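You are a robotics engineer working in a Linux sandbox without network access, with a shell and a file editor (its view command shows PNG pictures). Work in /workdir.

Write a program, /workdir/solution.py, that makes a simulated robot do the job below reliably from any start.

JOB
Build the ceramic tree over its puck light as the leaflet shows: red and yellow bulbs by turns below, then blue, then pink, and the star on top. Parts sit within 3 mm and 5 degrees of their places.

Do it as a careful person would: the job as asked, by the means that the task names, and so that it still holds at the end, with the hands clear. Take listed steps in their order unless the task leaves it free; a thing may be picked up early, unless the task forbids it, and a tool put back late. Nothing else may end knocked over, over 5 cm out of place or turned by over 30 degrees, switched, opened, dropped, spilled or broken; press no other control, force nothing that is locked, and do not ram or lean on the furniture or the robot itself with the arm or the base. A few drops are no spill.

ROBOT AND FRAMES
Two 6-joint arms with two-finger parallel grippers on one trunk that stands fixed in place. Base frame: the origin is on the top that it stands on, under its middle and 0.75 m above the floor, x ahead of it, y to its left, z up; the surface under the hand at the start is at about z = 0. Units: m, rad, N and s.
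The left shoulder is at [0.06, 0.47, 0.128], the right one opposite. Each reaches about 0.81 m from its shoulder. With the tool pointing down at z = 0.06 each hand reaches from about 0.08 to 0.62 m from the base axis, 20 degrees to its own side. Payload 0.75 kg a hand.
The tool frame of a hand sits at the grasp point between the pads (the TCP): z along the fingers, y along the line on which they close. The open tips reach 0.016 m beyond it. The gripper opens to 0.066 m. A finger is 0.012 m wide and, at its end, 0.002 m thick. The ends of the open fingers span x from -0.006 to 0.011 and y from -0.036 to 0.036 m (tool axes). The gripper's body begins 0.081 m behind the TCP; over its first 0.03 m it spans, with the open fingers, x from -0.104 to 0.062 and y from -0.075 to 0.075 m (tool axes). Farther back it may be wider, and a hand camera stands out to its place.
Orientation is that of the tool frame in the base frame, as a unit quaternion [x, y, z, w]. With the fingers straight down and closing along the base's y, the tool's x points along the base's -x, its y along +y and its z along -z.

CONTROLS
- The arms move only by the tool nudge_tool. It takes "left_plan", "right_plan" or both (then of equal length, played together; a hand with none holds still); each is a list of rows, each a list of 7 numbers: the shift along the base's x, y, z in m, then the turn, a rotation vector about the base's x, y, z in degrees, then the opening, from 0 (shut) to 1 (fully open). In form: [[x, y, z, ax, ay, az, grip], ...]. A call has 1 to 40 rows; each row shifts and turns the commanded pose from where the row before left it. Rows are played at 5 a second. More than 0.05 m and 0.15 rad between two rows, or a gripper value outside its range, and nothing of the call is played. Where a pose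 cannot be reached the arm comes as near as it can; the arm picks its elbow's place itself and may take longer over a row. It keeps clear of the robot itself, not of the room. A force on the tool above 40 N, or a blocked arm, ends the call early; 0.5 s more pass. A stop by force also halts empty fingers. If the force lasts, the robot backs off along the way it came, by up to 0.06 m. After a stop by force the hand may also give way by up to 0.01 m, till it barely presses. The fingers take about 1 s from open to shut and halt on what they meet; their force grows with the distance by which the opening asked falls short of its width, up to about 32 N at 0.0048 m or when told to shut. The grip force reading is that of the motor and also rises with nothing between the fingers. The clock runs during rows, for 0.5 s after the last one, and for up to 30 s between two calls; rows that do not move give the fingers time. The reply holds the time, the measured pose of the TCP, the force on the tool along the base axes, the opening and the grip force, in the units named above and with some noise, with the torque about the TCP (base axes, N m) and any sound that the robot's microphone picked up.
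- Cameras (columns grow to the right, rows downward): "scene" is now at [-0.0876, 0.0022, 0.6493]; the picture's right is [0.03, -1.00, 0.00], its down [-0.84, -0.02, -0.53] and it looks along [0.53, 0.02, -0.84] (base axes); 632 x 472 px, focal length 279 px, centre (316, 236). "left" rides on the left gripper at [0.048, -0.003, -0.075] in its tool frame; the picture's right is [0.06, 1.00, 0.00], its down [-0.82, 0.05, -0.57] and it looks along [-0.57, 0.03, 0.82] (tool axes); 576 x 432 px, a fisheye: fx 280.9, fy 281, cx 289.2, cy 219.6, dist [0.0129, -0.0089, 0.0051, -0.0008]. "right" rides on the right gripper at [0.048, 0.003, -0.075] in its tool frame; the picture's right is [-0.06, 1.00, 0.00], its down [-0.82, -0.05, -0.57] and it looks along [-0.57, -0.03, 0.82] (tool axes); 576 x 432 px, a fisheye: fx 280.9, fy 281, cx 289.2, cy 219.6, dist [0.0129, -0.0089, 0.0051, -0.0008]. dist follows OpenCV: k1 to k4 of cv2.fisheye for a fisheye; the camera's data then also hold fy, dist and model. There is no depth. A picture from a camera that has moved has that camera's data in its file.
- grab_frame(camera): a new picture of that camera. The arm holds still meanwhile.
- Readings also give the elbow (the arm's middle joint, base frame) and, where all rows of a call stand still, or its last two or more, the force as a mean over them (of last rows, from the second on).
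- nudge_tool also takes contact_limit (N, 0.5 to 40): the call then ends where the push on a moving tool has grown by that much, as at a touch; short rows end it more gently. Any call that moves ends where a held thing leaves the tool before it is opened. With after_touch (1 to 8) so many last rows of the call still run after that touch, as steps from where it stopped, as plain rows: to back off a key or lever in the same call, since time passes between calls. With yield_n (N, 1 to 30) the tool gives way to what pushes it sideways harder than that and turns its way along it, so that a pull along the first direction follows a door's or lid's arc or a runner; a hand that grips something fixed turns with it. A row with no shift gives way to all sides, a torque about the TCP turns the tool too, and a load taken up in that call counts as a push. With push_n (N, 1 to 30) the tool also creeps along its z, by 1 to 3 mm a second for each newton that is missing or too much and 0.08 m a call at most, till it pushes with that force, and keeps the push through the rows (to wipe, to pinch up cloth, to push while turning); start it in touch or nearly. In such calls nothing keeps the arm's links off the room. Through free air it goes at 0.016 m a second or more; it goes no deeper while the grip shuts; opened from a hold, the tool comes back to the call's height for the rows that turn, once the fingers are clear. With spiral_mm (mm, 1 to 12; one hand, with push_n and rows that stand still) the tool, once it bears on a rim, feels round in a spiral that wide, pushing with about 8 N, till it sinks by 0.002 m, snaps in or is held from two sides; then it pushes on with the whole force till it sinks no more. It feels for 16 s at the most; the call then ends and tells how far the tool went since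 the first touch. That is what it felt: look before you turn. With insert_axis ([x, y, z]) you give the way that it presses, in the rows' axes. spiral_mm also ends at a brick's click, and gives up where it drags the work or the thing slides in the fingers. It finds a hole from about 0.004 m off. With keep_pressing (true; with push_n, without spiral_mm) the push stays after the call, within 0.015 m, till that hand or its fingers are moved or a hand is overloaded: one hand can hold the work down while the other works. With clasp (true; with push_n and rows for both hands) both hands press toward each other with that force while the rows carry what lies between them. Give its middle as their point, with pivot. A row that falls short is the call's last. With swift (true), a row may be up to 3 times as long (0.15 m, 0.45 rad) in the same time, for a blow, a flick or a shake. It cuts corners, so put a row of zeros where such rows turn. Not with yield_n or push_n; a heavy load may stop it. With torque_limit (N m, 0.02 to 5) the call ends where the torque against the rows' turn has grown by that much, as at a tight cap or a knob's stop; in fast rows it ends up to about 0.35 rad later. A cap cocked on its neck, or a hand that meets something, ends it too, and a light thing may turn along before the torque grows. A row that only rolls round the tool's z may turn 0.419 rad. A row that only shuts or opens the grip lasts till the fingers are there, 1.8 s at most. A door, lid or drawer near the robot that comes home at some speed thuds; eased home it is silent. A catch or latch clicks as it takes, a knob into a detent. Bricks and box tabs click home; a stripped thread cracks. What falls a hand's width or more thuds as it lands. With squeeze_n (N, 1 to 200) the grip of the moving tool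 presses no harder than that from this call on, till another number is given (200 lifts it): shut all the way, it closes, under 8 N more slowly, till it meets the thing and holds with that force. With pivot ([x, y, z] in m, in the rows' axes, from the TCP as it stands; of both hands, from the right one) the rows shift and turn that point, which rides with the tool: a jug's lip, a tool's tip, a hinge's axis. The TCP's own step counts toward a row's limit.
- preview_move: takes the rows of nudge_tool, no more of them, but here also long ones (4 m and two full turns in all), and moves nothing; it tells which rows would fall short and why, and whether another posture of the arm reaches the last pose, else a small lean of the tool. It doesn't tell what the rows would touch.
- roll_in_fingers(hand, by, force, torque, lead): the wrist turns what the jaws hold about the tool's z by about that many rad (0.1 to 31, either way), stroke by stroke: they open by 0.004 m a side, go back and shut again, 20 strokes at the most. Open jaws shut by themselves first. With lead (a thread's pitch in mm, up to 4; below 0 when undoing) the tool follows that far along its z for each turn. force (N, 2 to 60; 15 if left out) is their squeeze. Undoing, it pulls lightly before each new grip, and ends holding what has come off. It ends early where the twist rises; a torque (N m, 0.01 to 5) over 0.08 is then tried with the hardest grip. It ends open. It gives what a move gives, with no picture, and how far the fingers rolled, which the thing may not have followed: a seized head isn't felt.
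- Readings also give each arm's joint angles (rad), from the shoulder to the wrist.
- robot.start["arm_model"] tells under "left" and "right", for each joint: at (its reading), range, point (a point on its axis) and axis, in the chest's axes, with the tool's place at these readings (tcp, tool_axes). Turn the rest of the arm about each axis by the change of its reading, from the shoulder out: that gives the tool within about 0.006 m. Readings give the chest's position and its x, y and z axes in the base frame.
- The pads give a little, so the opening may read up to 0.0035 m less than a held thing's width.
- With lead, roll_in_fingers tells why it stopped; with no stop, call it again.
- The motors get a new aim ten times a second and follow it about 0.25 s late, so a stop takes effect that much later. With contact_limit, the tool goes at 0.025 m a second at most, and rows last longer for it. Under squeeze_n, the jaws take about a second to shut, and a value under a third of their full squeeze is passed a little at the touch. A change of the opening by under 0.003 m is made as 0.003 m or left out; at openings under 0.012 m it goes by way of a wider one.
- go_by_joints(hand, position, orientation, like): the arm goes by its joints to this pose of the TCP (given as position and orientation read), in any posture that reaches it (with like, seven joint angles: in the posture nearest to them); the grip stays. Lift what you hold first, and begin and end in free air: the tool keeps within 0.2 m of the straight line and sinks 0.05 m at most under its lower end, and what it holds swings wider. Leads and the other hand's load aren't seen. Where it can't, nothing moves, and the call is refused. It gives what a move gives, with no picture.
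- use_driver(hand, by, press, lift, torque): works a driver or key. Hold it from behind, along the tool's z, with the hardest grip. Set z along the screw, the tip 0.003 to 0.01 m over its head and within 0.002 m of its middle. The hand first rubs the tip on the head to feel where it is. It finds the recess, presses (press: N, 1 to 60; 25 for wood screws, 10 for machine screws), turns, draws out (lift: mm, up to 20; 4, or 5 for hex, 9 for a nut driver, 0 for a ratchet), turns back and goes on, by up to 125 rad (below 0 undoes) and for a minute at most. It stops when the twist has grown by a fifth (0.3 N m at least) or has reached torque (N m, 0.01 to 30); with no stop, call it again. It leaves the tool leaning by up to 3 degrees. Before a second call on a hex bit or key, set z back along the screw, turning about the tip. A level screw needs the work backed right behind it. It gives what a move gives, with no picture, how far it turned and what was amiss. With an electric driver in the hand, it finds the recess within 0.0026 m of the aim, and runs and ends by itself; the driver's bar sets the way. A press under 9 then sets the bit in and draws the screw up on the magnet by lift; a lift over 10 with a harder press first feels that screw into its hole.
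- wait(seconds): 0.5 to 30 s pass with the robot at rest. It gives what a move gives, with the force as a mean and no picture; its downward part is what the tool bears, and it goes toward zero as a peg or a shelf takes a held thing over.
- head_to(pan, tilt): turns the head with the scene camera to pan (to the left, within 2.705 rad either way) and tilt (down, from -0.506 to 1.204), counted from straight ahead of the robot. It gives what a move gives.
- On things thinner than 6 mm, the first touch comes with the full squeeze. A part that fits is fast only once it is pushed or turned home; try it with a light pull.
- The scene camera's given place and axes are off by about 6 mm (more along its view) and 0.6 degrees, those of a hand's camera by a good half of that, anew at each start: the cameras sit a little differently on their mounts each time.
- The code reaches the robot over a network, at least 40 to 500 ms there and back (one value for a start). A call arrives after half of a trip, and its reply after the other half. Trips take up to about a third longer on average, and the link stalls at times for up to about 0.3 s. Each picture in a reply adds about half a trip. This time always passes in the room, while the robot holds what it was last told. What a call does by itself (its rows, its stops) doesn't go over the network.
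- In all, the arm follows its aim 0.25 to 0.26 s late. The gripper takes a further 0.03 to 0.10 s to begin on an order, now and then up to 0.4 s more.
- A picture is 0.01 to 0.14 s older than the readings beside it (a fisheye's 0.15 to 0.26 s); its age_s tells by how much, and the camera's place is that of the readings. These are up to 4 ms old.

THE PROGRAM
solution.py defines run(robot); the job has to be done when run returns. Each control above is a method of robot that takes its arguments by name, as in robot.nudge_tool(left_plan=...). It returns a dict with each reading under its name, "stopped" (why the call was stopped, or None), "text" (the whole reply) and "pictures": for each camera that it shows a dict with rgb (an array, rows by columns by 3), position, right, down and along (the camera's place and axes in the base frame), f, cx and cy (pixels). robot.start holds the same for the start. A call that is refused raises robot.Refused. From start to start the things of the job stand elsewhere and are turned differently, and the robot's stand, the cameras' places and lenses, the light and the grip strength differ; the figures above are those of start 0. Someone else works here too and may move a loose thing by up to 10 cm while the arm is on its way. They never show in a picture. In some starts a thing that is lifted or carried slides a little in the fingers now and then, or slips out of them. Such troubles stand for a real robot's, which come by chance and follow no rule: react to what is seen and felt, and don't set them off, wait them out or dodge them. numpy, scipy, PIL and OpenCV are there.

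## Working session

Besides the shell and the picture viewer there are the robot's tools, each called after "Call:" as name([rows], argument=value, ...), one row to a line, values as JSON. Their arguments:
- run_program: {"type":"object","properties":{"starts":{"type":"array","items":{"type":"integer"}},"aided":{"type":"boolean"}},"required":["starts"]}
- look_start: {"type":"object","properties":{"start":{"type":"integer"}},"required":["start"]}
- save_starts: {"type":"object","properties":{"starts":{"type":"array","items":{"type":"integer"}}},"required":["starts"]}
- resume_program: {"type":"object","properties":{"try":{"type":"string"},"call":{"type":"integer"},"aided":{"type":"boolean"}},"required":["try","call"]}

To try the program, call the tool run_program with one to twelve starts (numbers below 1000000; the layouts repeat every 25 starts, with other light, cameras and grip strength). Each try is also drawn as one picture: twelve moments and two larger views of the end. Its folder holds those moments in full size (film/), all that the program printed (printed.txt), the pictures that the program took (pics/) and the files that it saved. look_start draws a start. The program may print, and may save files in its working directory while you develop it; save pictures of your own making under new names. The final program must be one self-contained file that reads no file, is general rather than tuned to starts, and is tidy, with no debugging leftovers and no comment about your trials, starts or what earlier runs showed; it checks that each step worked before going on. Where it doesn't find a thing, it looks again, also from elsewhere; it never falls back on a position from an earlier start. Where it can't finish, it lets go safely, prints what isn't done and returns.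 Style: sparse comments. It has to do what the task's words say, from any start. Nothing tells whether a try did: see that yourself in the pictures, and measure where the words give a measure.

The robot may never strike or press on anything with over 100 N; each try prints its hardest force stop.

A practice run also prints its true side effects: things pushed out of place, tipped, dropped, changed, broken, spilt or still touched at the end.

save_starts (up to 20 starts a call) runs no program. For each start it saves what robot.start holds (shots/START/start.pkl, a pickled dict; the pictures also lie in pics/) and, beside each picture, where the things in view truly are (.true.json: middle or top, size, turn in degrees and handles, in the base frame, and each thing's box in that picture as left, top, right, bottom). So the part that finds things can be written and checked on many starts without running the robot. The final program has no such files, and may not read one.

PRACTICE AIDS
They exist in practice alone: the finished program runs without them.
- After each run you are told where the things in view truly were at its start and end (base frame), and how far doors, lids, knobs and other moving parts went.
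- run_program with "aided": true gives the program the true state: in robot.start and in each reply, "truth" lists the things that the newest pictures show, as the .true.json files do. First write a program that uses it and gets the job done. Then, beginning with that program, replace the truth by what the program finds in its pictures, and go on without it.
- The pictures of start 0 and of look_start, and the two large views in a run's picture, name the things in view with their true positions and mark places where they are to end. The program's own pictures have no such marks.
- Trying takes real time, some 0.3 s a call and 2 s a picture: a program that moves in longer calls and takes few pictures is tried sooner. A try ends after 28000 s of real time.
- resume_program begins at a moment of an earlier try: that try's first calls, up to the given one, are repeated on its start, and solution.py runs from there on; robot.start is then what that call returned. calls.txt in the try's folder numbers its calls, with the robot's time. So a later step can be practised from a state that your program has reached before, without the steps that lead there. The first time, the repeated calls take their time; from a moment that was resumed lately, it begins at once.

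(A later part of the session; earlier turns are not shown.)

View /workdir/v/a.png

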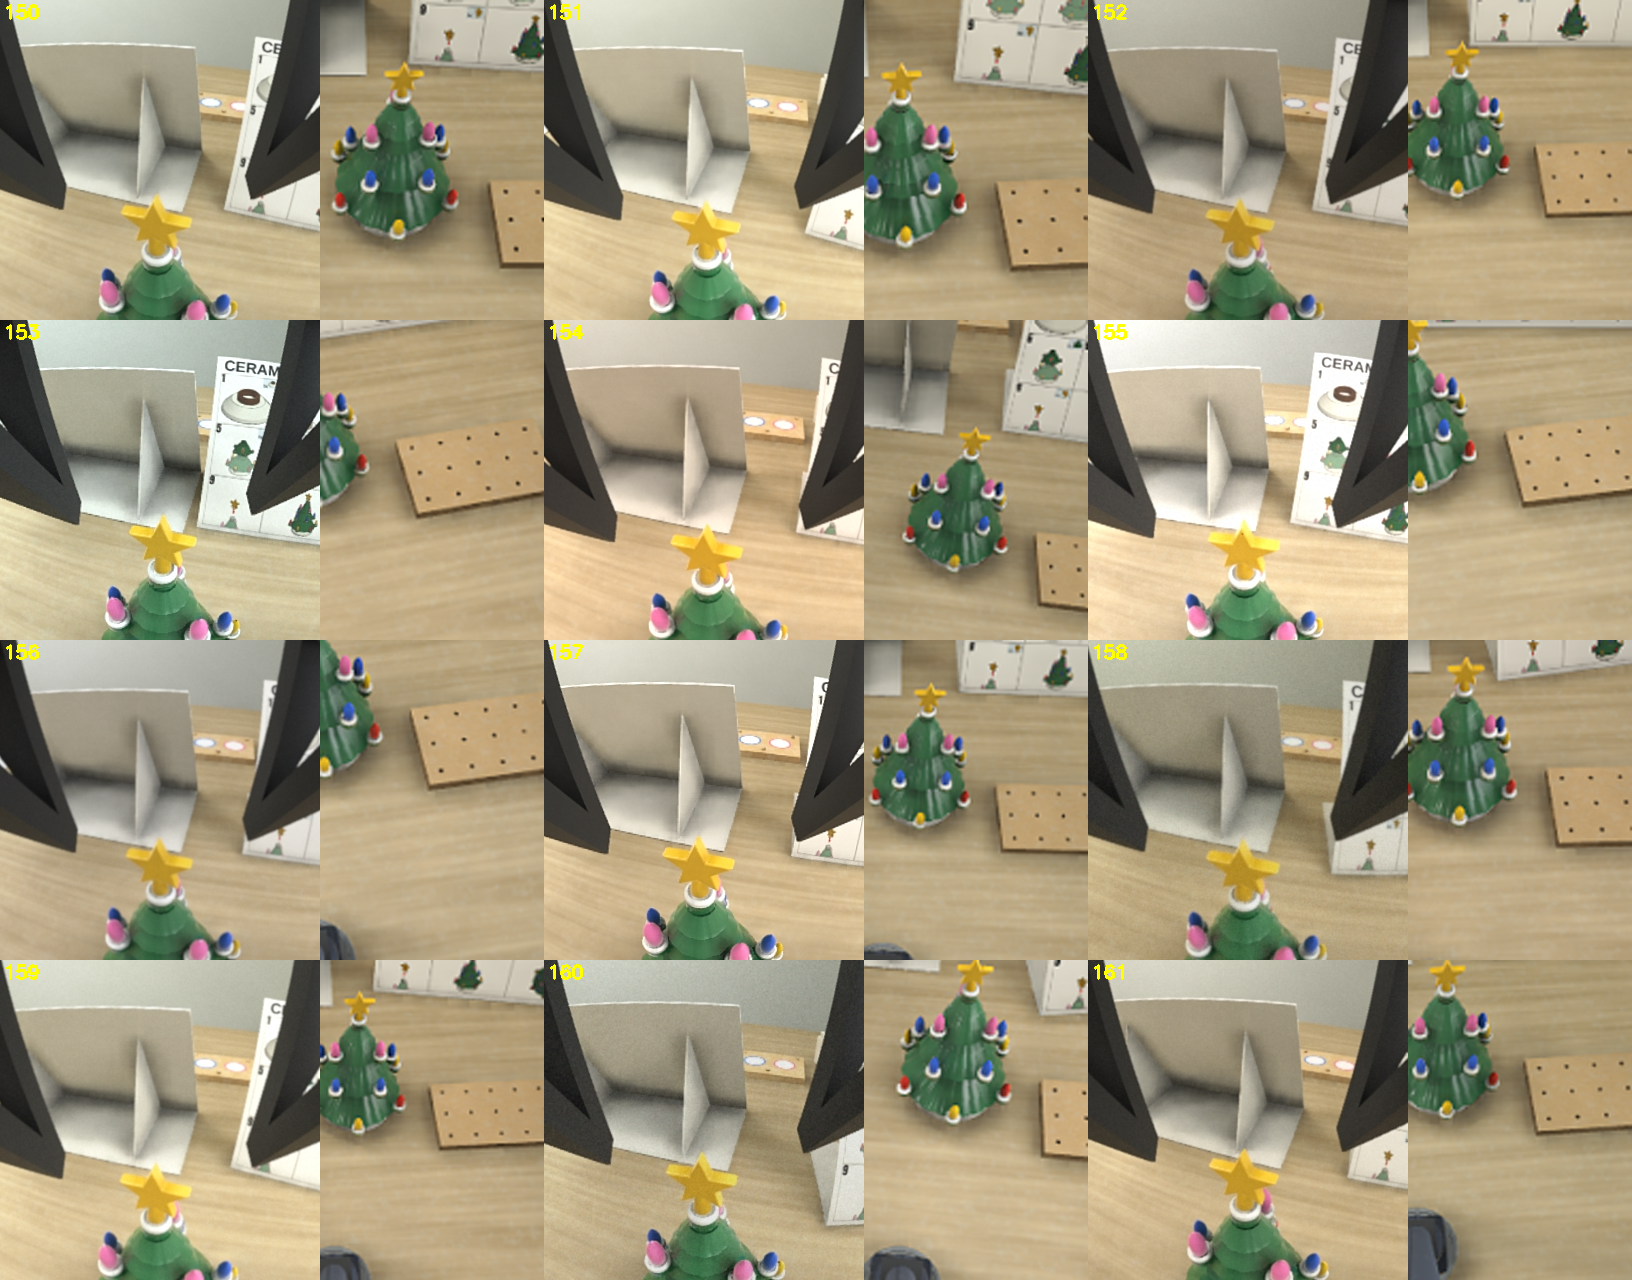

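```bash
cd /workdir; cat > dev/ends.py <<'EOF'
import sys,glob,cv2,numpy as np
run=sys.argv[1]; tiles=[]
for d in sorted(glob.glob('/workdir/runs/%s_start*'%run)):
    pics=sorted(p for p in glob.glob(d+'/pics/*right.png'))
    a=cv2.imread(pics[-2])[::-1,::-1][200:432,150:430]
    t=cv2.resize(a,None,fx=1.45,fy=1.45,interpolation=cv2.INTER_CUBIC); cv2.putText(t,d[-3:],(3,18),0,0.6,(0,255,255),2); tiles.append(t)
while len(tiles)%4: tiles.append(tiles[0]*0)
cv2.imwrite('/workdir/v/a.png',np.vstack([np.hstack(tiles[i:i+4]) for i in range(0,len(tiles),4)]))
EOF
python3 dev/ends.py 039; for d in runs/038_start*; do echo $d; grep "fit star" $d/log.txt | tail -2; done | head -40; cat runs/039_start150/pics/531_right.json
```

```text
runs/038_start119
   fit star 0.62 [-0.  -0.1  0.  -0.  -0.  -1.4]
   fit star 0.83 [-0.6  0.5  0.  -0.   0.   0.2]
runs/038_start122
   fit star 0.59 [-0.9  0.2  0.  -0.   0.  -1. ]
   fit star 0.82 [-0.6  0.9  0.  -0.   0.   0.2]
runs/038_start125
   fit star 0.65 [-0.3  1.5  0.  -0.   0.  -0.1]
   fit star 0.84 [-0.8  1.3  0.   0.  -0.  -0. ]
runs/038_start128
   fit star 0.66 [ 1.2  0.6  0.  -0.  -0.   0.3]
   fit star 0.83 [ 1.   0.3  0.   0.  -0.  -0.1]
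runs/038_start132
   fit star 0.67 [ 0.2 -1.1  0.  -0.  -0.  -1. ]
   fit star 0.82 [-0.  -0.3  0.   0.   0.   0.6]
runs/038_start134
   fit star 0.56 [-0.8 -2.2  0.   0.  -0.  -1.5]
   fit star 0.83 [-1.3 -1.7  0.   0.  -0.   0.2]
runs/038_start137
   fit star 0.59 [-0.5  1.3  0.  -0.   0.  -1.5]
   fit star 0.84 [-0.3  1.5  0.  -0.  -0.  -0.2]
runs/038_start139
   fit star 0.61 [ 0.4 -0.   0.  -0.   0.  -1. ]
   fit star 0.83 [ 0.3  0.4  0.  -0.   0.   0. ]
runs/038_start145
   fit star 0.65 [-0.1 -0.1  0.  -0.   0.  -1.8]
   fit star 0.84 [ 0.5  0.6  0.   0.  -0.  -0.4]
runs/038_start146
   fit star 0.65 [ 0.1 -0.5  0.   0.   0.  -1. ]
   fit star 0.85 [-0.5 -0.1  0.   0.   0.  -0.2]
runs/038_start148
   fit star 0.67 [-0.7 -1.8  0.   0.  -0.  -0.7]
   fit star 0.84 [-2.1 -1.4  0.  -0.   0.   0.6]
runs/038_start149
   fit star 0.76 [-0.1 -0.4  0.   0.   0.  -1.3]
   fit star 0.82 [ 0.4  0.1  0.   0.   0.  -0.6]
{"position": [0.2085, -0.079, 0.3548], "right": [-0.2752, 0.959, 0.067], "down": [0.572, 0.1074, 0.8132], "along": [0.7726, 0.2621, -0.5782], "f": 280.9, "cx": 289.2, "cy": 219.6, "fy": 281.0, "dist": [0.0129, -0.0089, 0.0051, -0.0008], "model": "fisheye", "age_s": 0.174}
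```

View /workdir/v/a.png

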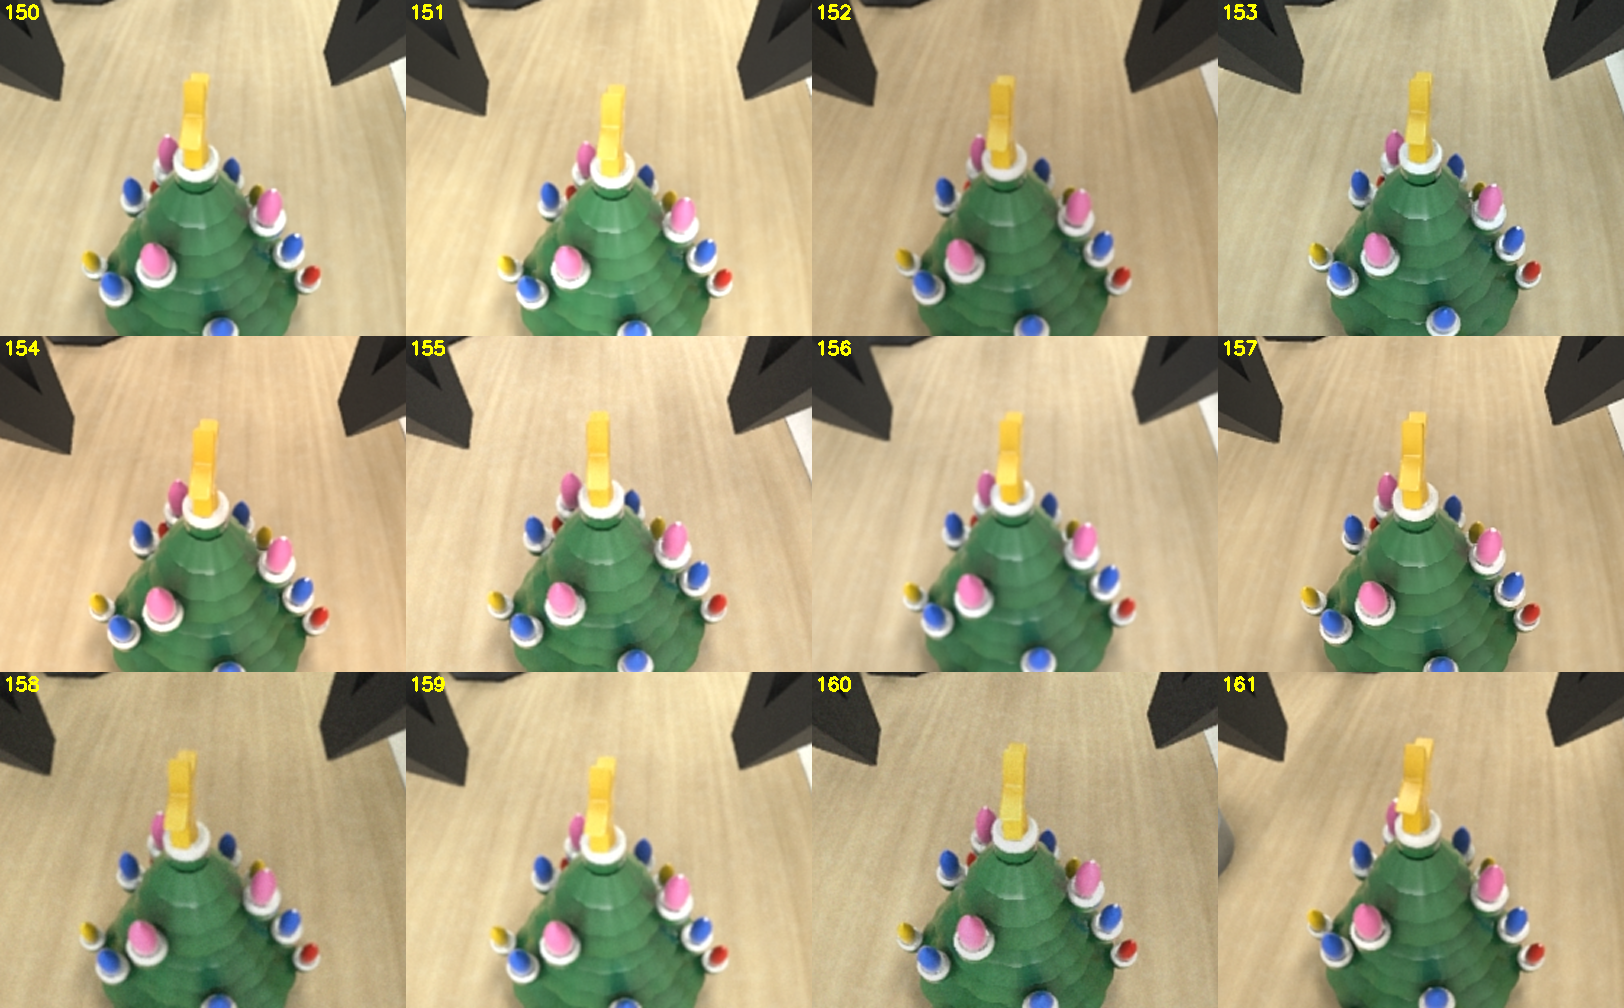

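```bash
cd /workdir; grep -n -i -B3 -A3 "left the tool\|stopped" runs/039_start153/calls.txt | cut -c1-220 | head -60; head -5 runs/039_start153/calls.txt | cut -c1-200
```

```text
1 5.1 s nudge_tool
2 7.4 s nudge_tool
3 7.7 s grab_frame
4 12.0 s nudge_tool
5 12.2 s grab_frame
```

Call:
run_program(starts=[162,163,164,165,167,168,169,170,171,172,173,174], aided=false)

```text
start 162: the program ran to its end; ended at 926 s after 598 calls; force stops 0; side effects: none; picture: runs/040_start162/film.png
truly, at the start (base frame, m): puck light middle [0.219, 0.108, 0.018], turned -25.0 degrees; large tree tier middle [0.188, 0.29, 0.038], turned -80.0 degrees; red peg bulb middle [0.061, -0.189, 0.019], turned -97.0 degrees; yellow peg bulb middle [0.344, -0.45, 0.019], turned -46.0 degrees; red peg bulb middle [0.164, -0.105, 0.019], turned -150.0 degrees; yellow peg bulb middle [0.307, -0.285, 0.026], turned -90.0 degrees; red peg bulb middle [0.265, -0.243, 0.026], turned -90.0 degrees; yellow peg bulb middle [0.214, -0.081, 0.019], turned -88.0 degrees; medium tree tier middle [0.423, 0.11, 0.034], turned -75.0 degrees; blue peg bulb middle [0.16, -0.272, 0.019], turned -136.0 degrees; blue peg bulb middle [0.265, -0.327, 0.026], turned -90.0 degrees; blue peg bulb middle [0.387, -0.256, 0.019], turned 100.0 degrees; blue peg bulb middle [0.265, -0.201, 0.026], turned -90.0 degrees; blue peg bulb middle [0.223, -0.414, 0.019], turned -107.0 degrees; small tree tier middle [0.17, -0.007, 0.034], turned 75.0 degrees; pink peg bulb middle [0.307, -0.243, 0.026], turned -90.0 degrees
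truly, at the end (base frame, m): large tree tier middle [0.311, -0.05, 0.074], turned -90.0 degrees; red peg bulb middle [0.272, -0.119, 0.059], turned -138.0 degrees; yellow peg bulb middle [0.232, -0.051, 0.059], turned -44.0 degrees; red peg bulb middle [0.391, -0.051, 0.059], turned 136.0 degrees; yellow peg bulb middle [0.351, -0.119, 0.059], turned -4.0 degrees; red peg bulb middle [0.272, 0.018, 0.059], turned 162.0 degrees; yellow peg bulb middle [0.352, 0.019, 0.059], turned -71.0 degrees; medium tree tier middle [0.317, -0.05, 0.126], turned -91.0 degrees; blue peg bulb middle [0.267, -0.015, 0.115], turned 96.0 degrees; blue peg bulb middle [0.328, -0.104, 0.115], turned -38.0 degrees; blue peg bulb middle [0.369, -0.051, 0.115], turned 64.0 degrees; blue peg bulb middle [0.33, 0.003, 0.115], turned -69.0 degrees; blue peg bulb middle [0.266, -0.082, 0.115], turned -144.0 degrees; small tree tier middle [0.309, -0.043, 0.174], turned 30.0 degrees; pink peg bulb middle [0.294, -0.017, 0.163], turned 180.0 degrees; pink peg bulb middle [0.294, -0.08, 0.163], turned 106.0 degrees
The tree is built.

start 163: the program ran to its end; ended at 877 s after 527 calls; force stops 0; side effects: none; picture: runs/040_start163/film.png
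truly, at the start (base frame, m): puck light middle [0.208, -0.124, 0.018], turned 139.0 degrees; large tree tier middle [0.16, 0.166, 0.038], turned 165.0 degrees; red peg bulb middle [0.273, -0.327, 0.026], turned -90.0 degrees; yellow peg bulb middle [0.315, -0.369, 0.026], turned -90.0 degrees; red peg bulb middle [0.403, -0.156, 0.019], turned -93.0 degrees; yellow peg bulb middle [0.357, -0.285, 0.026], turned -90.0 degrees; red peg bulb middle [0.315, -0.243, 0.026], turned -90.0 degrees; yellow peg bulb middle [0.285, -0.157, 0.019], turned 118.0 degrees; medium tree tier middle [0.445, 0.098, 0.034], turned -99.0 degrees; blue peg bulb middle [0.138, -0.117, 0.019], turned -43.0 degrees; blue peg bulb middle [0.315, -0.327, 0.026], turned -90.0 degrees; blue peg bulb middle [0.475, -0.344, 0.019], turned -12.0 degrees; blue peg bulb middle [0.315, -0.201, 0.026], turned -90.0 degrees; blue peg bulb middle [0.22, -0.417, 0.019], turned 121.0 degrees; small tree tier middle [0.488, -0.143, 0.034], turned -75.0 degrees; pink peg bulb middle [0.426, -0.253, 0.006], turned 92.0 degrees
truly, at the end (base frame, m): large tree tier middle [0.361, -0.049, 0.074], turned -151.0 degrees; red peg bulb middle [0.32, -0.117, 0.059], turned -73.0 degrees; yellow peg bulb middle [0.282, -0.049, 0.059], turned -88.0 degrees; red peg bulb middle [0.44, -0.05, 0.059], turned -166.0 degrees; yellow peg bulb middle [0.4, -0.119, 0.059], turned -20.0 degrees; red peg bulb middle [0.322, 0.02, 0.059], turned 163.0 degrees; yellow peg bulb middle [0.401, 0.019, 0.059], turned 98.0 degrees; medium tree tier middle [0.367, -0.049, 0.126], turned -92.0 degrees; blue peg bulb middle [0.418, -0.051, 0.115], turned -107.0 degrees; blue peg bulb middle [0.317, -0.014, 0.115], turned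 -179.0 degrees; blue peg bulb middle [0.376, -0.103, 0.115], turned 78.0 degrees; blue peg bulb middle [0.38, 0.004, 0.115], turned -70.0 degrees; blue peg bulb middle [0.315, -0.08, 0.115], turned 140.0 degrees; small tree tier middle [0.369, -0.049, 0.174], turned -92.0 degrees; pink peg bulb middle [0.343, -0.079, 0.163], turned 48.0 degrees; pink peg bulb middle [0.345, -0.016, 0.163], turned 85.0 degrees
The tree is built.

start 164: the program ran to its end; ended at 1104 s after 674 calls; force stops 0; side effects: none; picture: runs/040_start164/film.png
truly, at the start (base frame, m): puck light middle [0.126, 0.015, 0.018], turned 157.0 degrees; large tree tier middle [0.235, 0.26, 0.038], turned 103.0 degrees; red peg bulb middle [0.14, -0.296, 0.019], turned -3.0 degrees; yellow peg bulb middle [0.313, -0.447, 0.019], turned -68.0 degrees; red peg bulb middle [0.222, -0.14, 0.019], turned -157.0 degrees; yellow peg bulb middle [0.312, -0.298, 0.026], turned -90.0 degrees; red peg bulb middle [0.27, -0.256, 0.026], turned -90.0 degrees; yellow peg bulb middle [0.351, -0.209, 0.006], turned -103.0 degrees; medium tree tier middle [0.44, 0.086, 0.034], turned -75.0 degrees; blue peg bulb middle [0.137, -0.257, 0.019], turned -41.0 degrees; blue peg bulb middle [0.271, -0.34, 0.026], turned -90.0 degrees; blue peg bulb middle [0.313, -0.34, 0.026], turned -90.0 degrees; blue peg bulb middle [0.27, -0.214, 0.026], turned -90.0 degrees; blue peg bulb middle [0.186, -0.4, 0.019], turned -115.0 degrees; small tree tier middle [0.44, -0.204, 0.034], turned -75.0 degrees; pink peg bulb middle [0.351, -0.158, 0.019], turned -137.0 degrees
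truly, at the end (base frame, m): large tree tier middle [0.31, -0.05, 0.074], turned 89.0 degrees; red peg bulb middle [0.269, -0.118, 0.059], turned -23.0 degrees; yellow peg bulb middle [0.348, -0.12, 0.059], turned 54.0 degrees; red peg bulb middle [0.389, -0.052, 0.059], turned 146.0 degrees; yellow peg bulb middle [0.352, 0.018, 0.059], turned -38.0 degrees; red peg bulb middle [0.272, 0.019, 0.059], turned -18.0 degrees; yellow peg bulb middle [0.231, -0.049, 0.059], turned -82.0 degrees; medium tree tier middle [0.316, -0.051, 0.126], turned -91.0 degrees; blue peg bulb middle [0.367, -0.052, 0.115], turned 65.0 degrees; blue peg bulb middle [0.264, -0.083, 0.115], turned -109.0 degrees; blue peg bulb middle [0.265, -0.017, 0.115], turned -50.0 degrees; blue peg bulb middle [0.328, 0.002, 0.115], turned -71.0 degrees; blue peg bulb middle [0.327, -0.105, 0.115], turned -47.0 degrees; small tree tier middle [0.317, -0.051, 0.174], turned -91.0 degrees; pink peg bulb middle [0.347, -0.051, 0.163], turned 152.0 degrees; pink peg bulb middle [0.292, -0.082, 0.163], turned -77.0 degrees
Trouble: the medium tier has been moved.
The tree is built.

start 165: the program ran to its end; ended at 797 s after 503 calls; force stops 0; side effects: none; picture: runs/040_start165/film.png
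truly, at the start (base frame, m): puck light middle [0.131, 0.001, 0.018], turned -11.0 degrees; large tree tier middle [0.214, 0.182, 0.038], turned 99.0 degrees; red peg bulb middle [0.107, -0.212, 0.019], turned 172.0 degrees; yellow peg bulb middle [0.387, -0.407, 0.019], turned 21.0 degrees; red peg bulb middle [0.15, -0.216, 0.019], turned 97.0 degrees; yellow peg bulb middle [0.368, -0.206, 0.019], turned 107.0 degrees; red peg bulb middle [0.265, -0.243, 0.026], turned -90.0 degrees; yellow peg bulb middle [0.399, -0.15, 0.019], turned 108.0 degrees; medium tree tier middle [0.421, 0.097, 0.034], turned -62.0 degrees; blue peg bulb middle [0.223, -0.243, 0.026], turned -90.0 degrees; blue peg bulb middle [0.265, -0.327, 0.026], turned -90.0 degrees; blue peg bulb middle [0.387, -0.347, 0.019], turned 89.0 degrees; blue peg bulb middle [0.265, -0.201, 0.026], turned -90.0 degrees; blue peg bulb middle [0.123, -0.306, 0.019], turned -171.0 degrees; small tree tier middle [0.466, -0.292, 0.034], turned -166.0 degrees; pink peg bulb middle [0.386, -0.242, 0.019], turned -102.0 degrees
truly, at the end (base frame, m): large tree tier middle [0.31, -0.051, 0.074], turned 91.0 degrees; red peg bulb middle [0.271, -0.121, 0.059], turned 157.0 degrees; yellow peg bulb middle [0.231, -0.052, 0.059], turned 16.0 degrees; red peg bulb middle [0.27, 0.017, 0.059], turned -42.0 degrees; yellow peg bulb middle [0.351, -0.12, 0.059], turned 165.0 degrees; red peg bulb middle [0.389, -0.051, 0.059], turned -140.0 degrees; yellow peg bulb middle [0.349, 0.018, 0.059], turned 129.0 degrees; medium tree tier middle [0.315, -0.05, 0.126], turned -90.0 degrees; blue peg bulb middle [0.366, -0.05, 0.115], turned -141.0 degrees; blue peg bulb middle [0.264, -0.018, 0.115], turned -174.0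 degrees; blue peg bulb middle [0.328, -0.103, 0.115], turned -180.0 degrees; blue peg bulb middle [0.327, 0.004, 0.115], turned -70.0 degrees; blue peg bulb middle [0.265, -0.084, 0.115], turned 152.0 degrees; small tree tier middle [0.318, -0.05, 0.174], turned -89.0 degrees; pink peg bulb middle [0.347, -0.049, 0.163], turned 43.0 degrees; pink peg bulb middle [0.293, -0.082, 0.163], turned -73.0 degrees
The tree is built.

start 167: the program ran to its end; ended at 1063 s after 564 calls; force stops 0; side effects: none; picture: runs/040_start167/film.png
truly, at the start (base frame, m): puck light middle [0.193, -0.055, 0.018], turned 115.0 degrees; large tree tier middle [0.383, 0.202, 0.038], turned -102.0 degrees; red peg bulb middle [0.192, -0.261, 0.019], turned 150.0 degrees; yellow peg bulb middle [0.315, -0.369, 0.026], turned -90.0 degrees; red peg bulb middle [0.217, -0.316, 0.019], turned 25.0 degrees; yellow peg bulb middle [0.357, -0.285, 0.026], turned -90.0 degrees; red peg bulb middle [0.315, -0.243, 0.026], turned -90.0 degrees; yellow peg bulb middle [0.357, -0.201, 0.026], turned -90.0 degrees; medium tree tier middle [0.477, -0.26, 0.034], turned -178.0 degrees; blue peg bulb middle [0.273, -0.243, 0.026], turned -90.0 degrees; blue peg bulb middle [0.315, -0.327, 0.026], turned -90.0 degrees; blue peg bulb middle [0.357, -0.327, 0.026], turned -90.0 degrees; blue peg bulb middle [0.449, -0.139, 0.019], turned 55.0 degrees; blue peg bulb middle [0.15, -0.35, 0.019], turned -120.0 degrees; small tree tier middle [0.466, -0.495, 0.034], turned 176.0 degrees; pink peg bulb middle [0.357, -0.243, 0.026], turned -90.0 degrees
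truly, at the end (base frame, m): puck light middle [0.36, -0.051, 0.054], turned 96.0 degrees; large tree tier middle [0.36, -0.05, 0.074], turned -151.0 degrees; red peg bulb middle [0.321, 0.019, 0.059], turned 46.0 degrees; yellow peg bulb middle [0.28, -0.049, 0.059], turned -89.0 degrees; red peg bulb middle [0.319, -0.119, 0.059], turned 42.0 degrees; yellow peg bulb middle [0.399, -0.12, 0.059], turned 37.0 degrees; red peg bulb middle [0.439, -0.052, 0.059], turned 38.0 degrees; yellow peg bulb middle [0.401, 0.018, 0.059], turned -86.0 degrees; medium tree tier middle [0.362, -0.055, 0.126], turned -163.0 degrees; blue peg bulb middle [0.417, -0.051, 0.115], turned -128.0 degrees; blue peg bulb middle [0.377, -0.104, 0.115], turned 18.0 degrees; blue peg bulb middle [0.316, -0.017, 0.115], turned 144.0 degrees; blue peg bulb middle [0.379, 0.003, 0.115], turned 24.0 degrees; blue peg bulb middle [0.315, -0.082, 0.115], turned -136.0 degrees; small tree tier middle [0.368, -0.051, 0.174], turned -89.0 degrees; pink peg bulb middle [0.342, -0.019, 0.163], turned -5.0 degrees
The tree is built.

start 168: the program ran to its end; ended at 924 s after 561 calls; force stops 0; side effects: none; picture: runs/040_start168/film.png
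truly, at the start (base frame, m): puck light middle [0.218, 0.006, 0.018], turned -97.0 degrees; large tree tier middle [0.156, 0.157, 0.038], turned 168.0 degrees; red peg bulb middle [0.274, -0.328, 0.026], turned -88.0 degrees; yellow peg bulb middle [0.373, -0.429, 0.019], turned 91.0 degrees; red peg bulb middle [0.269, -0.203, 0.026], turned -88.0 degrees; yellow peg bulb middle [0.503, -0.224, 0.019], turned 36.0 degrees; red peg bulb middle [0.313, -0.243, 0.026], turned -88.0 degrees; yellow peg bulb middle [0.515, -0.167, 0.019], turned -127.0 degrees; medium tree tier middle [0.393, 0.108, 0.034], turned 179.0 degrees; blue peg bulb middle [0.271, -0.245, 0.026], turned -88.0 degrees; blue peg bulb middle [0.316, -0.327, 0.026], turned -88.0 degrees; blue peg bulb middle [0.465, -0.314, 0.019], turned -12.0 degrees; blue peg bulb middle [0.311, -0.201, 0.026], turned -88.0 degrees; blue peg bulb middle [0.276, -0.37, 0.026], turned -88.0 degrees; small tree tier middle [0.127, -0.269, 0.034], turned 37.0 degrees; pink peg bulb middle [0.446, -0.235, 0.019], turned -102.0 degrees
truly, at the end (base frame, m): large tree tier middle [0.36, -0.049, 0.074], turned -151.0 degrees; red peg bulb middle [0.32, -0.118, 0.059], turned -86.0 degrees; yellow peg bulb middle [0.281, -0.048, 0.059], turned 127.0 degrees; red peg bulb middle [0.439, -0.05, 0.059], turned -133.0 degrees; yellow peg bulb middle [0.399, -0.119, 0.059], turned 126.0 degrees; red peg bulb middle [0.321, 0.02, 0.059], turned 164.0 degrees; yellow peg bulb middle [0.4, 0.019, 0.059], turned -111.0 degrees; medium tree tier middle [0.356, -0.052, 0.126], turned 124.0 degrees; blue peg bulb middle [0.417, -0.051, 0.115], turned -139.0 degrees; blue peg bulb middle [0.317, -0.013, 0.115], turned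 -178.0 degrees; blue peg bulb middle [0.376, -0.103, 0.115], turned 76.0 degrees; blue peg bulb middle [0.381, 0.004, 0.115], turned -70.0 degrees; blue peg bulb middle [0.314, -0.08, 0.115], turned -69.0 degrees; small tree tier middle [0.357, -0.041, 0.174], turned 29.0 degrees; pink peg bulb middle [0.397, -0.048, 0.163], turned -140.0 degrees; pink peg bulb middle [0.342, -0.078, 0.163], turned -72.0 degrees
Trouble: the left arm was stopped: stopped in row 4 (left hand): the held thing left the tool; the commanded pose is now the measured one.
The tree is built.

start 169: the program ran to its end; ended at 839 s after 562 calls; force stops 0; side effects: none; picture: runs/040_start169/film.png
truly, at the start (base frame, m): puck light middle [0.112, 0.024, 0.018], turned -38.0 degrees; large tree tier middle [0.188, 0.279, 0.038], turned 87.0 degrees; red peg bulb middle [0.146, -0.307, 0.019], turned 27.0 degrees; yellow peg bulb middle [0.265, -0.369, 0.026], turned -90.0 degrees; red peg bulb middle [0.339, -0.145, 0.019], turned 16.0 degrees; yellow peg bulb middle [0.307, -0.285, 0.026], turned -90.0 degrees; red peg bulb middle [0.265, -0.243, 0.026], turned -90.0 degrees; yellow peg bulb middle [0.307, -0.201, 0.026], turned -90.0 degrees; medium tree tier middle [0.405, 0.142, 0.034], turned -121.0 degrees; blue peg bulb middle [0.168, -0.111, 0.019], turned 132.0 degrees; blue peg bulb middle [0.265, -0.327, 0.026], turned -90.0 degrees; blue peg bulb middle [0.364, -0.311, 0.019], turned 54.0 degrees; blue peg bulb middle [0.265, -0.201, 0.026], turned -90.0 degrees; blue peg bulb middle [0.142, -0.376, 0.019], turned -14.0 degrees; small tree tier middle [0.432, -0.191, 0.034], turned -118.0 degrees; pink peg bulb middle [0.348, -0.222, 0.019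], turned -155.0 degrees
truly, at the end (base frame, m): large tree tier middle [0.31, -0.049, 0.074], turned 89.0 degrees; red peg bulb middle [0.269, -0.117, 0.059], turned 28.0 degrees; yellow peg bulb middle [0.231, -0.048, 0.059], turned -90.0 degrees; red peg bulb middle [0.39, -0.05, 0.059], turned -75.0 degrees; yellow peg bulb middle [0.348, -0.119, 0.059], turned -3.0 degrees; red peg bulb middle [0.272, 0.02, 0.059], turned 165.0 degrees; yellow peg bulb middle [0.351, 0.019, 0.059], turned -75.0 degrees; medium tree tier middle [0.312, -0.054, 0.126], turned -164.0 degrees; blue peg bulb middle [0.33, 0.004, 0.115], turned 95.0 degrees; blue peg bulb middle [0.264, -0.081, 0.115], turned -107.0 degrees; blue peg bulb middle [0.326, -0.103, 0.115], turned 153.0 degrees; blue peg bulb middle [0.367, -0.051, 0.115], turned -142.0 degrees; blue peg bulb middle [0.267, -0.014, 0.115], turned 72.0 degrees; small tree tier middle [0.317, -0.05, 0.174], turned -92.0 degrees; pink peg bulb middle [0.292, -0.017, 0.163], turned 149.0 degrees; pink peg bulb middle [0.291, -0.08, 0.163], turned -83.0 degrees
The tree is built.

start 170: the program ran to its end; ended at 858 s after 581 calls; force stops 0; side effects: none; picture: runs/040_start170/film.png
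truly, at the start (base frame, m): puck light middle [0.137, -0.123, 0.018], turned -121.0 degrees; large tree tier middle [0.099, 0.171, 0.038], turned -19.0 degrees; red peg bulb middle [0.168, -0.335, 0.019], turned -28.0 degrees; yellow peg bulb middle [0.265, -0.369, 0.026], turned -90.0 degrees; red peg bulb middle [0.145, -0.049, 0.019], turned -174.0 degrees; yellow peg bulb middle [0.48, -0.296, 0.019], turned -5.0 degrees; red peg bulb middle [0.265, -0.243, 0.026], turned -90.0 degrees; yellow peg bulb middle [0.294, -0.158, 0.019], turned 123.0 degrees; medium tree tier middle [0.413, 0.227, 0.034], turned 18.0 degrees; blue peg bulb middle [0.141, -0.174, 0.019], turned -68.0 degrees; blue peg bulb middle [0.265, -0.327, 0.026], turned -90.0 degrees; blue peg bulb middle [0.4, -0.263, 0.019], turned -127.0 degrees; blue peg bulb middle [0.265, -0.201, 0.026], turned -90.0 degrees; blue peg bulb middle [0.123, -0.3, 0.019], turned -110.0 degrees; small tree tier middle [0.456, -0.158, 0.034], turned 9.0 degrees; pink peg bulb middle [0.347, -0.221, 0.006], turned -103.0 degrees
truly, at the end (base frame, m): large tree tier middle [0.311, -0.05, 0.074], turned -30.0 degrees; red peg bulb middle [0.271, -0.118, 0.059], turned -28.0 degrees; yellow peg bulb middle [0.232, -0.049, 0.059], turned -91.0 degrees; red peg bulb middle [0.39, -0.05, 0.059], turned 109.0 degrees; yellow peg bulb middle [0.35, -0.119, 0.059], turned 50.0 degrees; red peg bulb middle [0.272, 0.019, 0.059], turned -35.0 degrees; yellow peg bulb middle [0.351, 0.018, 0.059], turned 88.0 degrees; medium tree tier middle [0.313, -0.046, 0.126], turned -18.0 degrees; blue peg bulb middle [0.368, -0.051, 0.115], turned -136.0 degrees; blue peg bulb middle [0.329, -0.105, 0.115], turned -33.0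 degrees; blue peg bulb middle [0.266, -0.018, 0.115], turned 161.0 degrees; blue peg bulb middle [0.329, 0.003, 0.115], turned -70.0 degrees; blue peg bulb middle [0.266, -0.084, 0.115], turned -148.0 degrees; small tree tier middle [0.309, -0.044, 0.174], turned 29.0 degrees; pink peg bulb middle [0.293, -0.082, 0.163], turned -53.0 degrees; pink peg bulb middle [0.294, -0.019, 0.163], turned -176.0 degrees
The tree is built.

start 171: the program ran to its end; ended at 1003 s after 591 calls; force stops 0; side effects: none; picture: runs/040_start171/film.png
truly, at the start (base frame, m): puck light middle [0.124, -0.014, 0.018], turned 13.0 degrees; large tree tier middle [0.403, 0.295, 0.038], turned 163.0 degrees; red peg bulb middle [0.223, -0.327, 0.026], turned -90.0 degrees; yellow peg bulb middle [0.333, -0.419, 0.019], turned 46.0 degrees; red peg bulb middle [0.223, -0.201, 0.026], turned -90.0 degrees; yellow peg bulb middle [0.343, -0.281, 0.006], turned -89.0 degrees; red peg bulb middle [0.265, -0.243, 0.026], turned -90.0 degrees; yellow peg bulb middle [0.295, -0.15, 0.006], turned -179.0 degrees; medium tree tier middle [0.401, 0.103, 0.034], turned -88.0 degrees; blue peg bulb middle [0.103, -0.162, 0.019], turned 153.0 degrees; blue peg bulb middle [0.265, -0.327, 0.026], turned -90.0 degrees; blue peg bulb middle [0.394, -0.263, 0.019], turned 132.0 degrees; blue peg bulb middle [0.264, -0.148, 0.006], turned -178.0 degrees; blue peg bulb middle [0.101, -0.35, 0.019], turned -31.0 degrees; small tree tier middle [0.455, -0.149, 0.034], turned -109.0 degrees; pink peg bulb middle [0.361, -0.184, 0.019], turned -15.0 degrees
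truly, at the end (base frame, m): large tree tier middle [0.311, -0.051, 0.074], turned 151.0 degrees; red peg bulb middle [0.272, -0.12, 0.059], turned -74.0 degrees; yellow peg bulb middle [0.349, 0.019, 0.059], turned 155.0 degrees; red peg bulb middle [0.39, -0.049, 0.059], turned -141.0 degrees; yellow peg bulb middle [0.351, -0.118, 0.059], turned 32.0 degrees; red peg bulb middle [0.27, 0.018, 0.059], turned 164.0 degrees; yellow peg bulb middle [0.231, -0.052, 0.059], turned 118.0 degrees; medium tree tier middle [0.317, -0.05, 0.126], turned -89.0 degrees; blue peg bulb middle [0.368, -0.049, 0.115], turned -98.0 degrees; blue peg bulb middle [0.33, -0.103, 0.115], turned -34.0 degrees; blue peg bulb middle [0.328, 0.004, 0.115], turned 171.0 degrees; blue peg bulb middle [0.266, -0.018, 0.115], turned 99.0 degrees; blue peg bulb middle [0.266, -0.084, 0.115], turned -69.0 degrees; small tree tier middle [0.319, -0.049, 0.174], turned -89.0 degrees; pink peg bulb middle [0.348, -0.049, 0.163], turned 109.0 degrees; pink peg bulb middle [0.292, -0.018, 0.163], turned -69.0 degrees
The tree is built.

start 172: the program ran to its end; ended at 942 s after 640 calls; force stops 0; side effects: none; picture: runs/040_start172/film.png
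truly, at the start (base frame, m): puck light middle [0.169, 0.089, 0.018], turned 126.0 degrees; large tree tier middle [0.221, 0.244, 0.038], turned 79.0 degrees; red peg bulb middle [0.069, -0.276, 0.019], turned 5.0 degrees; yellow peg bulb middle [0.265, -0.369, 0.026], turned -90.0 degrees; red peg bulb middle [0.133, -0.065, 0.019], turned -10.0 degrees; yellow peg bulb middle [0.412, -0.179, 0.019], turned 50.0 degrees; red peg bulb middle [0.265, -0.243, 0.026], turned -90.0 degrees; yellow peg bulb middle [0.375, -0.145, 0.019], turned 4.0 degrees; medium tree tier middle [0.427, 0.142, 0.034], turned -84.0 degrees; blue peg bulb middle [0.105, -0.172, 0.019], turned -93.0 degrees; blue peg bulb middle [0.265, -0.327, 0.026], turned -90.0 degrees; blue peg bulb middle [0.442, -0.311, 0.019], turned 112.0 degrees; blue peg bulb middle [0.199, -0.064, 0.019], turned 149.0 degrees; blue peg bulb middle [0.112, -0.365, 0.019], turned -71.0 degrees; small tree tier middle [0.457, -0.064, 0.034], turned 162.0 degrees; pink peg bulb middle [0.36, -0.285, 0.019], turned 139.0 degrees
truly, at the end (base frame, m): large tree tier middle [0.309, -0.049, 0.074], turned 89.0 degrees; red peg bulb middle [0.269, -0.118, 0.059], turned -27.0 degrees; yellow peg bulb middle [0.348, -0.118, 0.059], turned 35.0 degrees; red peg bulb middle [0.388, -0.05, 0.059], turned -101.0 degrees; yellow peg bulb middle [0.23, -0.049, 0.059], turned 15.0 degrees; red peg bulb middle [0.27, 0.02, 0.059], turned -17.0 degrees; yellow peg bulb middle [0.349, 0.019, 0.059], turned -51.0 degrees; medium tree tier middle [0.314, -0.05, 0.126], turned -89.0 degrees; blue peg bulb middle [0.262, -0.018, 0.115], turned 146.0 degrees; blue peg bulb middle [0.327, -0.103, 0.115], turned -33.0 degrees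; blue peg bulb middle [0.264, -0.084, 0.115], turned 132.0 degrees; blue peg bulb middle [0.324, 0.005, 0.115], turned -176.0 degrees; blue peg bulb middle [0.365, -0.048, 0.115], turned 134.0 degrees; small tree tier middle [0.305, -0.057, 0.174], turned 150.0 degrees; pink peg bulb middle [0.344, -0.05, 0.163], turned -76.0 degrees; pink peg bulb middle [0.29, -0.082, 0.163], turned -89.0 degrees
Trouble: the large tier has been moved.
The tree is built.

start 173: the program ran to its end; ended at 921 s after 624 calls; force stops 0; side effects: none; picture: runs/040_start173/film.png
truly, at the start (base frame, m): puck light middle [0.115, 0.077, 0.018], turned 46.0 degrees; large tree tier middle [0.315, 0.297, 0.038], turned -3.0 degrees; red peg bulb middle [0.173, -0.288, 0.019], turned -2.0 degrees; yellow peg bulb middle [0.265, -0.369, 0.026], turned -90.0 degrees; red peg bulb middle [0.213, -0.067, 0.019], turned 113.0 degrees; yellow peg bulb middle [0.353, -0.252, 0.006], turned 88.0 degrees; red peg bulb middle [0.265, -0.243, 0.026], turned -90.0 degrees; yellow peg bulb middle [0.376, -0.255, 0.019], turned -140.0 degrees; medium tree tier middle [0.425, 0.11, 0.034], turned -73.0 degrees; blue peg bulb middle [0.223, -0.243, 0.026], turned -90.0 degrees; blue peg bulb middle [0.265, -0.327, 0.026], turned -90.0 degrees; blue peg bulb middle [0.374, -0.307, 0.019], turned -166.0 degrees; blue peg bulb middle [0.265, -0.201, 0.026], turned -90.0 degrees; blue peg bulb middle [0.2, -0.422, 0.006], turned 4.0 degrees; small tree tier middle [0.448, -0.171, 0.034], turned 110.0 degrees; pink peg bulb middle [0.307, -0.243, 0.026], turned -90.0 degrees
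truly, at the end (base frame, m): large tree tier middle [0.31, -0.05, 0.074], turned -29.0 degrees; red peg bulb middle [0.272, -0.119, 0.059], turned -2.0 degrees; yellow peg bulb middle [0.231, -0.051, 0.059], turned -90.0 degrees; red peg bulb middle [0.39, -0.049, 0.059], turned 76.0 degrees; yellow peg bulb middle [0.351, -0.118, 0.059], turned -171.0 degrees; red peg bulb middle [0.27, 0.018, 0.059], turned 164.0 degrees; yellow peg bulb middle [0.35, 0.019, 0.059], turned -82.0 degrees; medium tree tier middle [0.316, -0.049, 0.126], turned -92.0 degrees; blue peg bulb middle [0.367, -0.051, 0.115], turned 37.0 degrees; blue peg bulb middle [0.264, -0.081, 0.115], turned -105.0 degrees; blue peg bulb middle [0.327, -0.103, 0.115], turned -93.0 degrees; blue peg bulb middle [0.33, 0.004, 0.115], turned -72.0 degrees; blue peg bulb middle [0.267, -0.015, 0.115], turned 67.0 degrees; small tree tier middle [0.307, -0.056, 0.174], turned 150.0 degrees; pink peg bulb middle [0.293, -0.018, 0.163], turned 178.0 degrees; pink peg bulb middle [0.292, -0.082, 0.163], turned -91.0 degrees
Trouble: the yellow bulb is not where it was.
The tree is built.

start 174: the program ran to its end; ended at 870 s after 596 calls; force stops 0; side effects: none; picture: runs/040_start174/film.png
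truly, at the start (base frame, m): puck light middle [0.133, 0.068, 0.018], turned -19.0 degrees; large tree tier middle [0.346, 0.302, 0.038], turned -104.0 degrees; red peg bulb middle [0.057, -0.265, 0.019], turned 176.0 degrees; yellow peg bulb middle [0.342, -0.387, 0.026], turned -62.0 degrees; red peg bulb middle [0.3, -0.149, 0.019], turned -67.0 degrees; yellow peg bulb middle [0.34, -0.293, 0.026], turned -62.0 degrees; red peg bulb middle [0.283, -0.275, 0.026], turned -62.0 degrees; yellow peg bulb middle [0.3, -0.218, 0.026], turned -62.0 degrees; medium tree tier middle [0.429, 0.094, 0.034], turned -65.0 degrees; blue peg bulb middle [0.048, -0.092, 0.019], turned 68.0 degrees; blue peg bulb middle [0.322, -0.349, 0.026], turned -62.0 degrees; blue peg bulb middle [0.359, -0.33, 0.026], turned -62.0 degrees; blue peg bulb middle [0.263, -0.238, 0.026], turned -62.0 degrees; blue peg bulb middle [0.112, -0.312, 0.019], turned -26.0 degrees; small tree tier middle [0.448, -0.121, 0.034], turned 108.0 degrees; pink peg bulb middle [0.32, -0.256, 0.026], turned -62.0 degrees
truly, at the end (base frame, m): large tree tier middle [0.31, -0.051, 0.074], turned -149.0 degrees; red peg bulb middle [0.272, -0.121, 0.059], turned 140.0 degrees; yellow peg bulb middle [0.231, -0.053, 0.059], turned -76.0 degrees; red peg bulb middle [0.389, -0.049, 0.059], turned -159.0 degrees; yellow peg bulb middle [0.352, -0.119, 0.059], turned 27.0 degrees; red peg bulb middle [0.269, 0.017, 0.059], turned -152.0 degrees; yellow peg bulb middle [0.348, 0.019, 0.059], turned -45.0 degrees; medium tree tier middle [0.316, -0.051, 0.126], turned -90.0 degrees; blue peg bulb middle [0.265, -0.084, 0.115], turned 31.0 degrees; blue peg bulb middle [0.265, -0.018, 0.115], turned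 -114.0 degrees; blue peg bulb middle [0.368, -0.05, 0.115], turned 171.0 degrees; blue peg bulb middle [0.328, 0.004, 0.115], turned -42.0 degrees; blue peg bulb middle [0.328, -0.104, 0.115], turned 8.0 degrees; small tree tier middle [0.308, -0.057, 0.174], turned 153.0 degrees; pink peg bulb middle [0.347, -0.049, 0.163], turned 82.0 degrees; pink peg bulb middle [0.294, -0.083, 0.163], turned -45.0 degrees
The tree is built.
```

```bash
cd /workdir; python3 dev/ends.py 040
```

```text
(no output)
```

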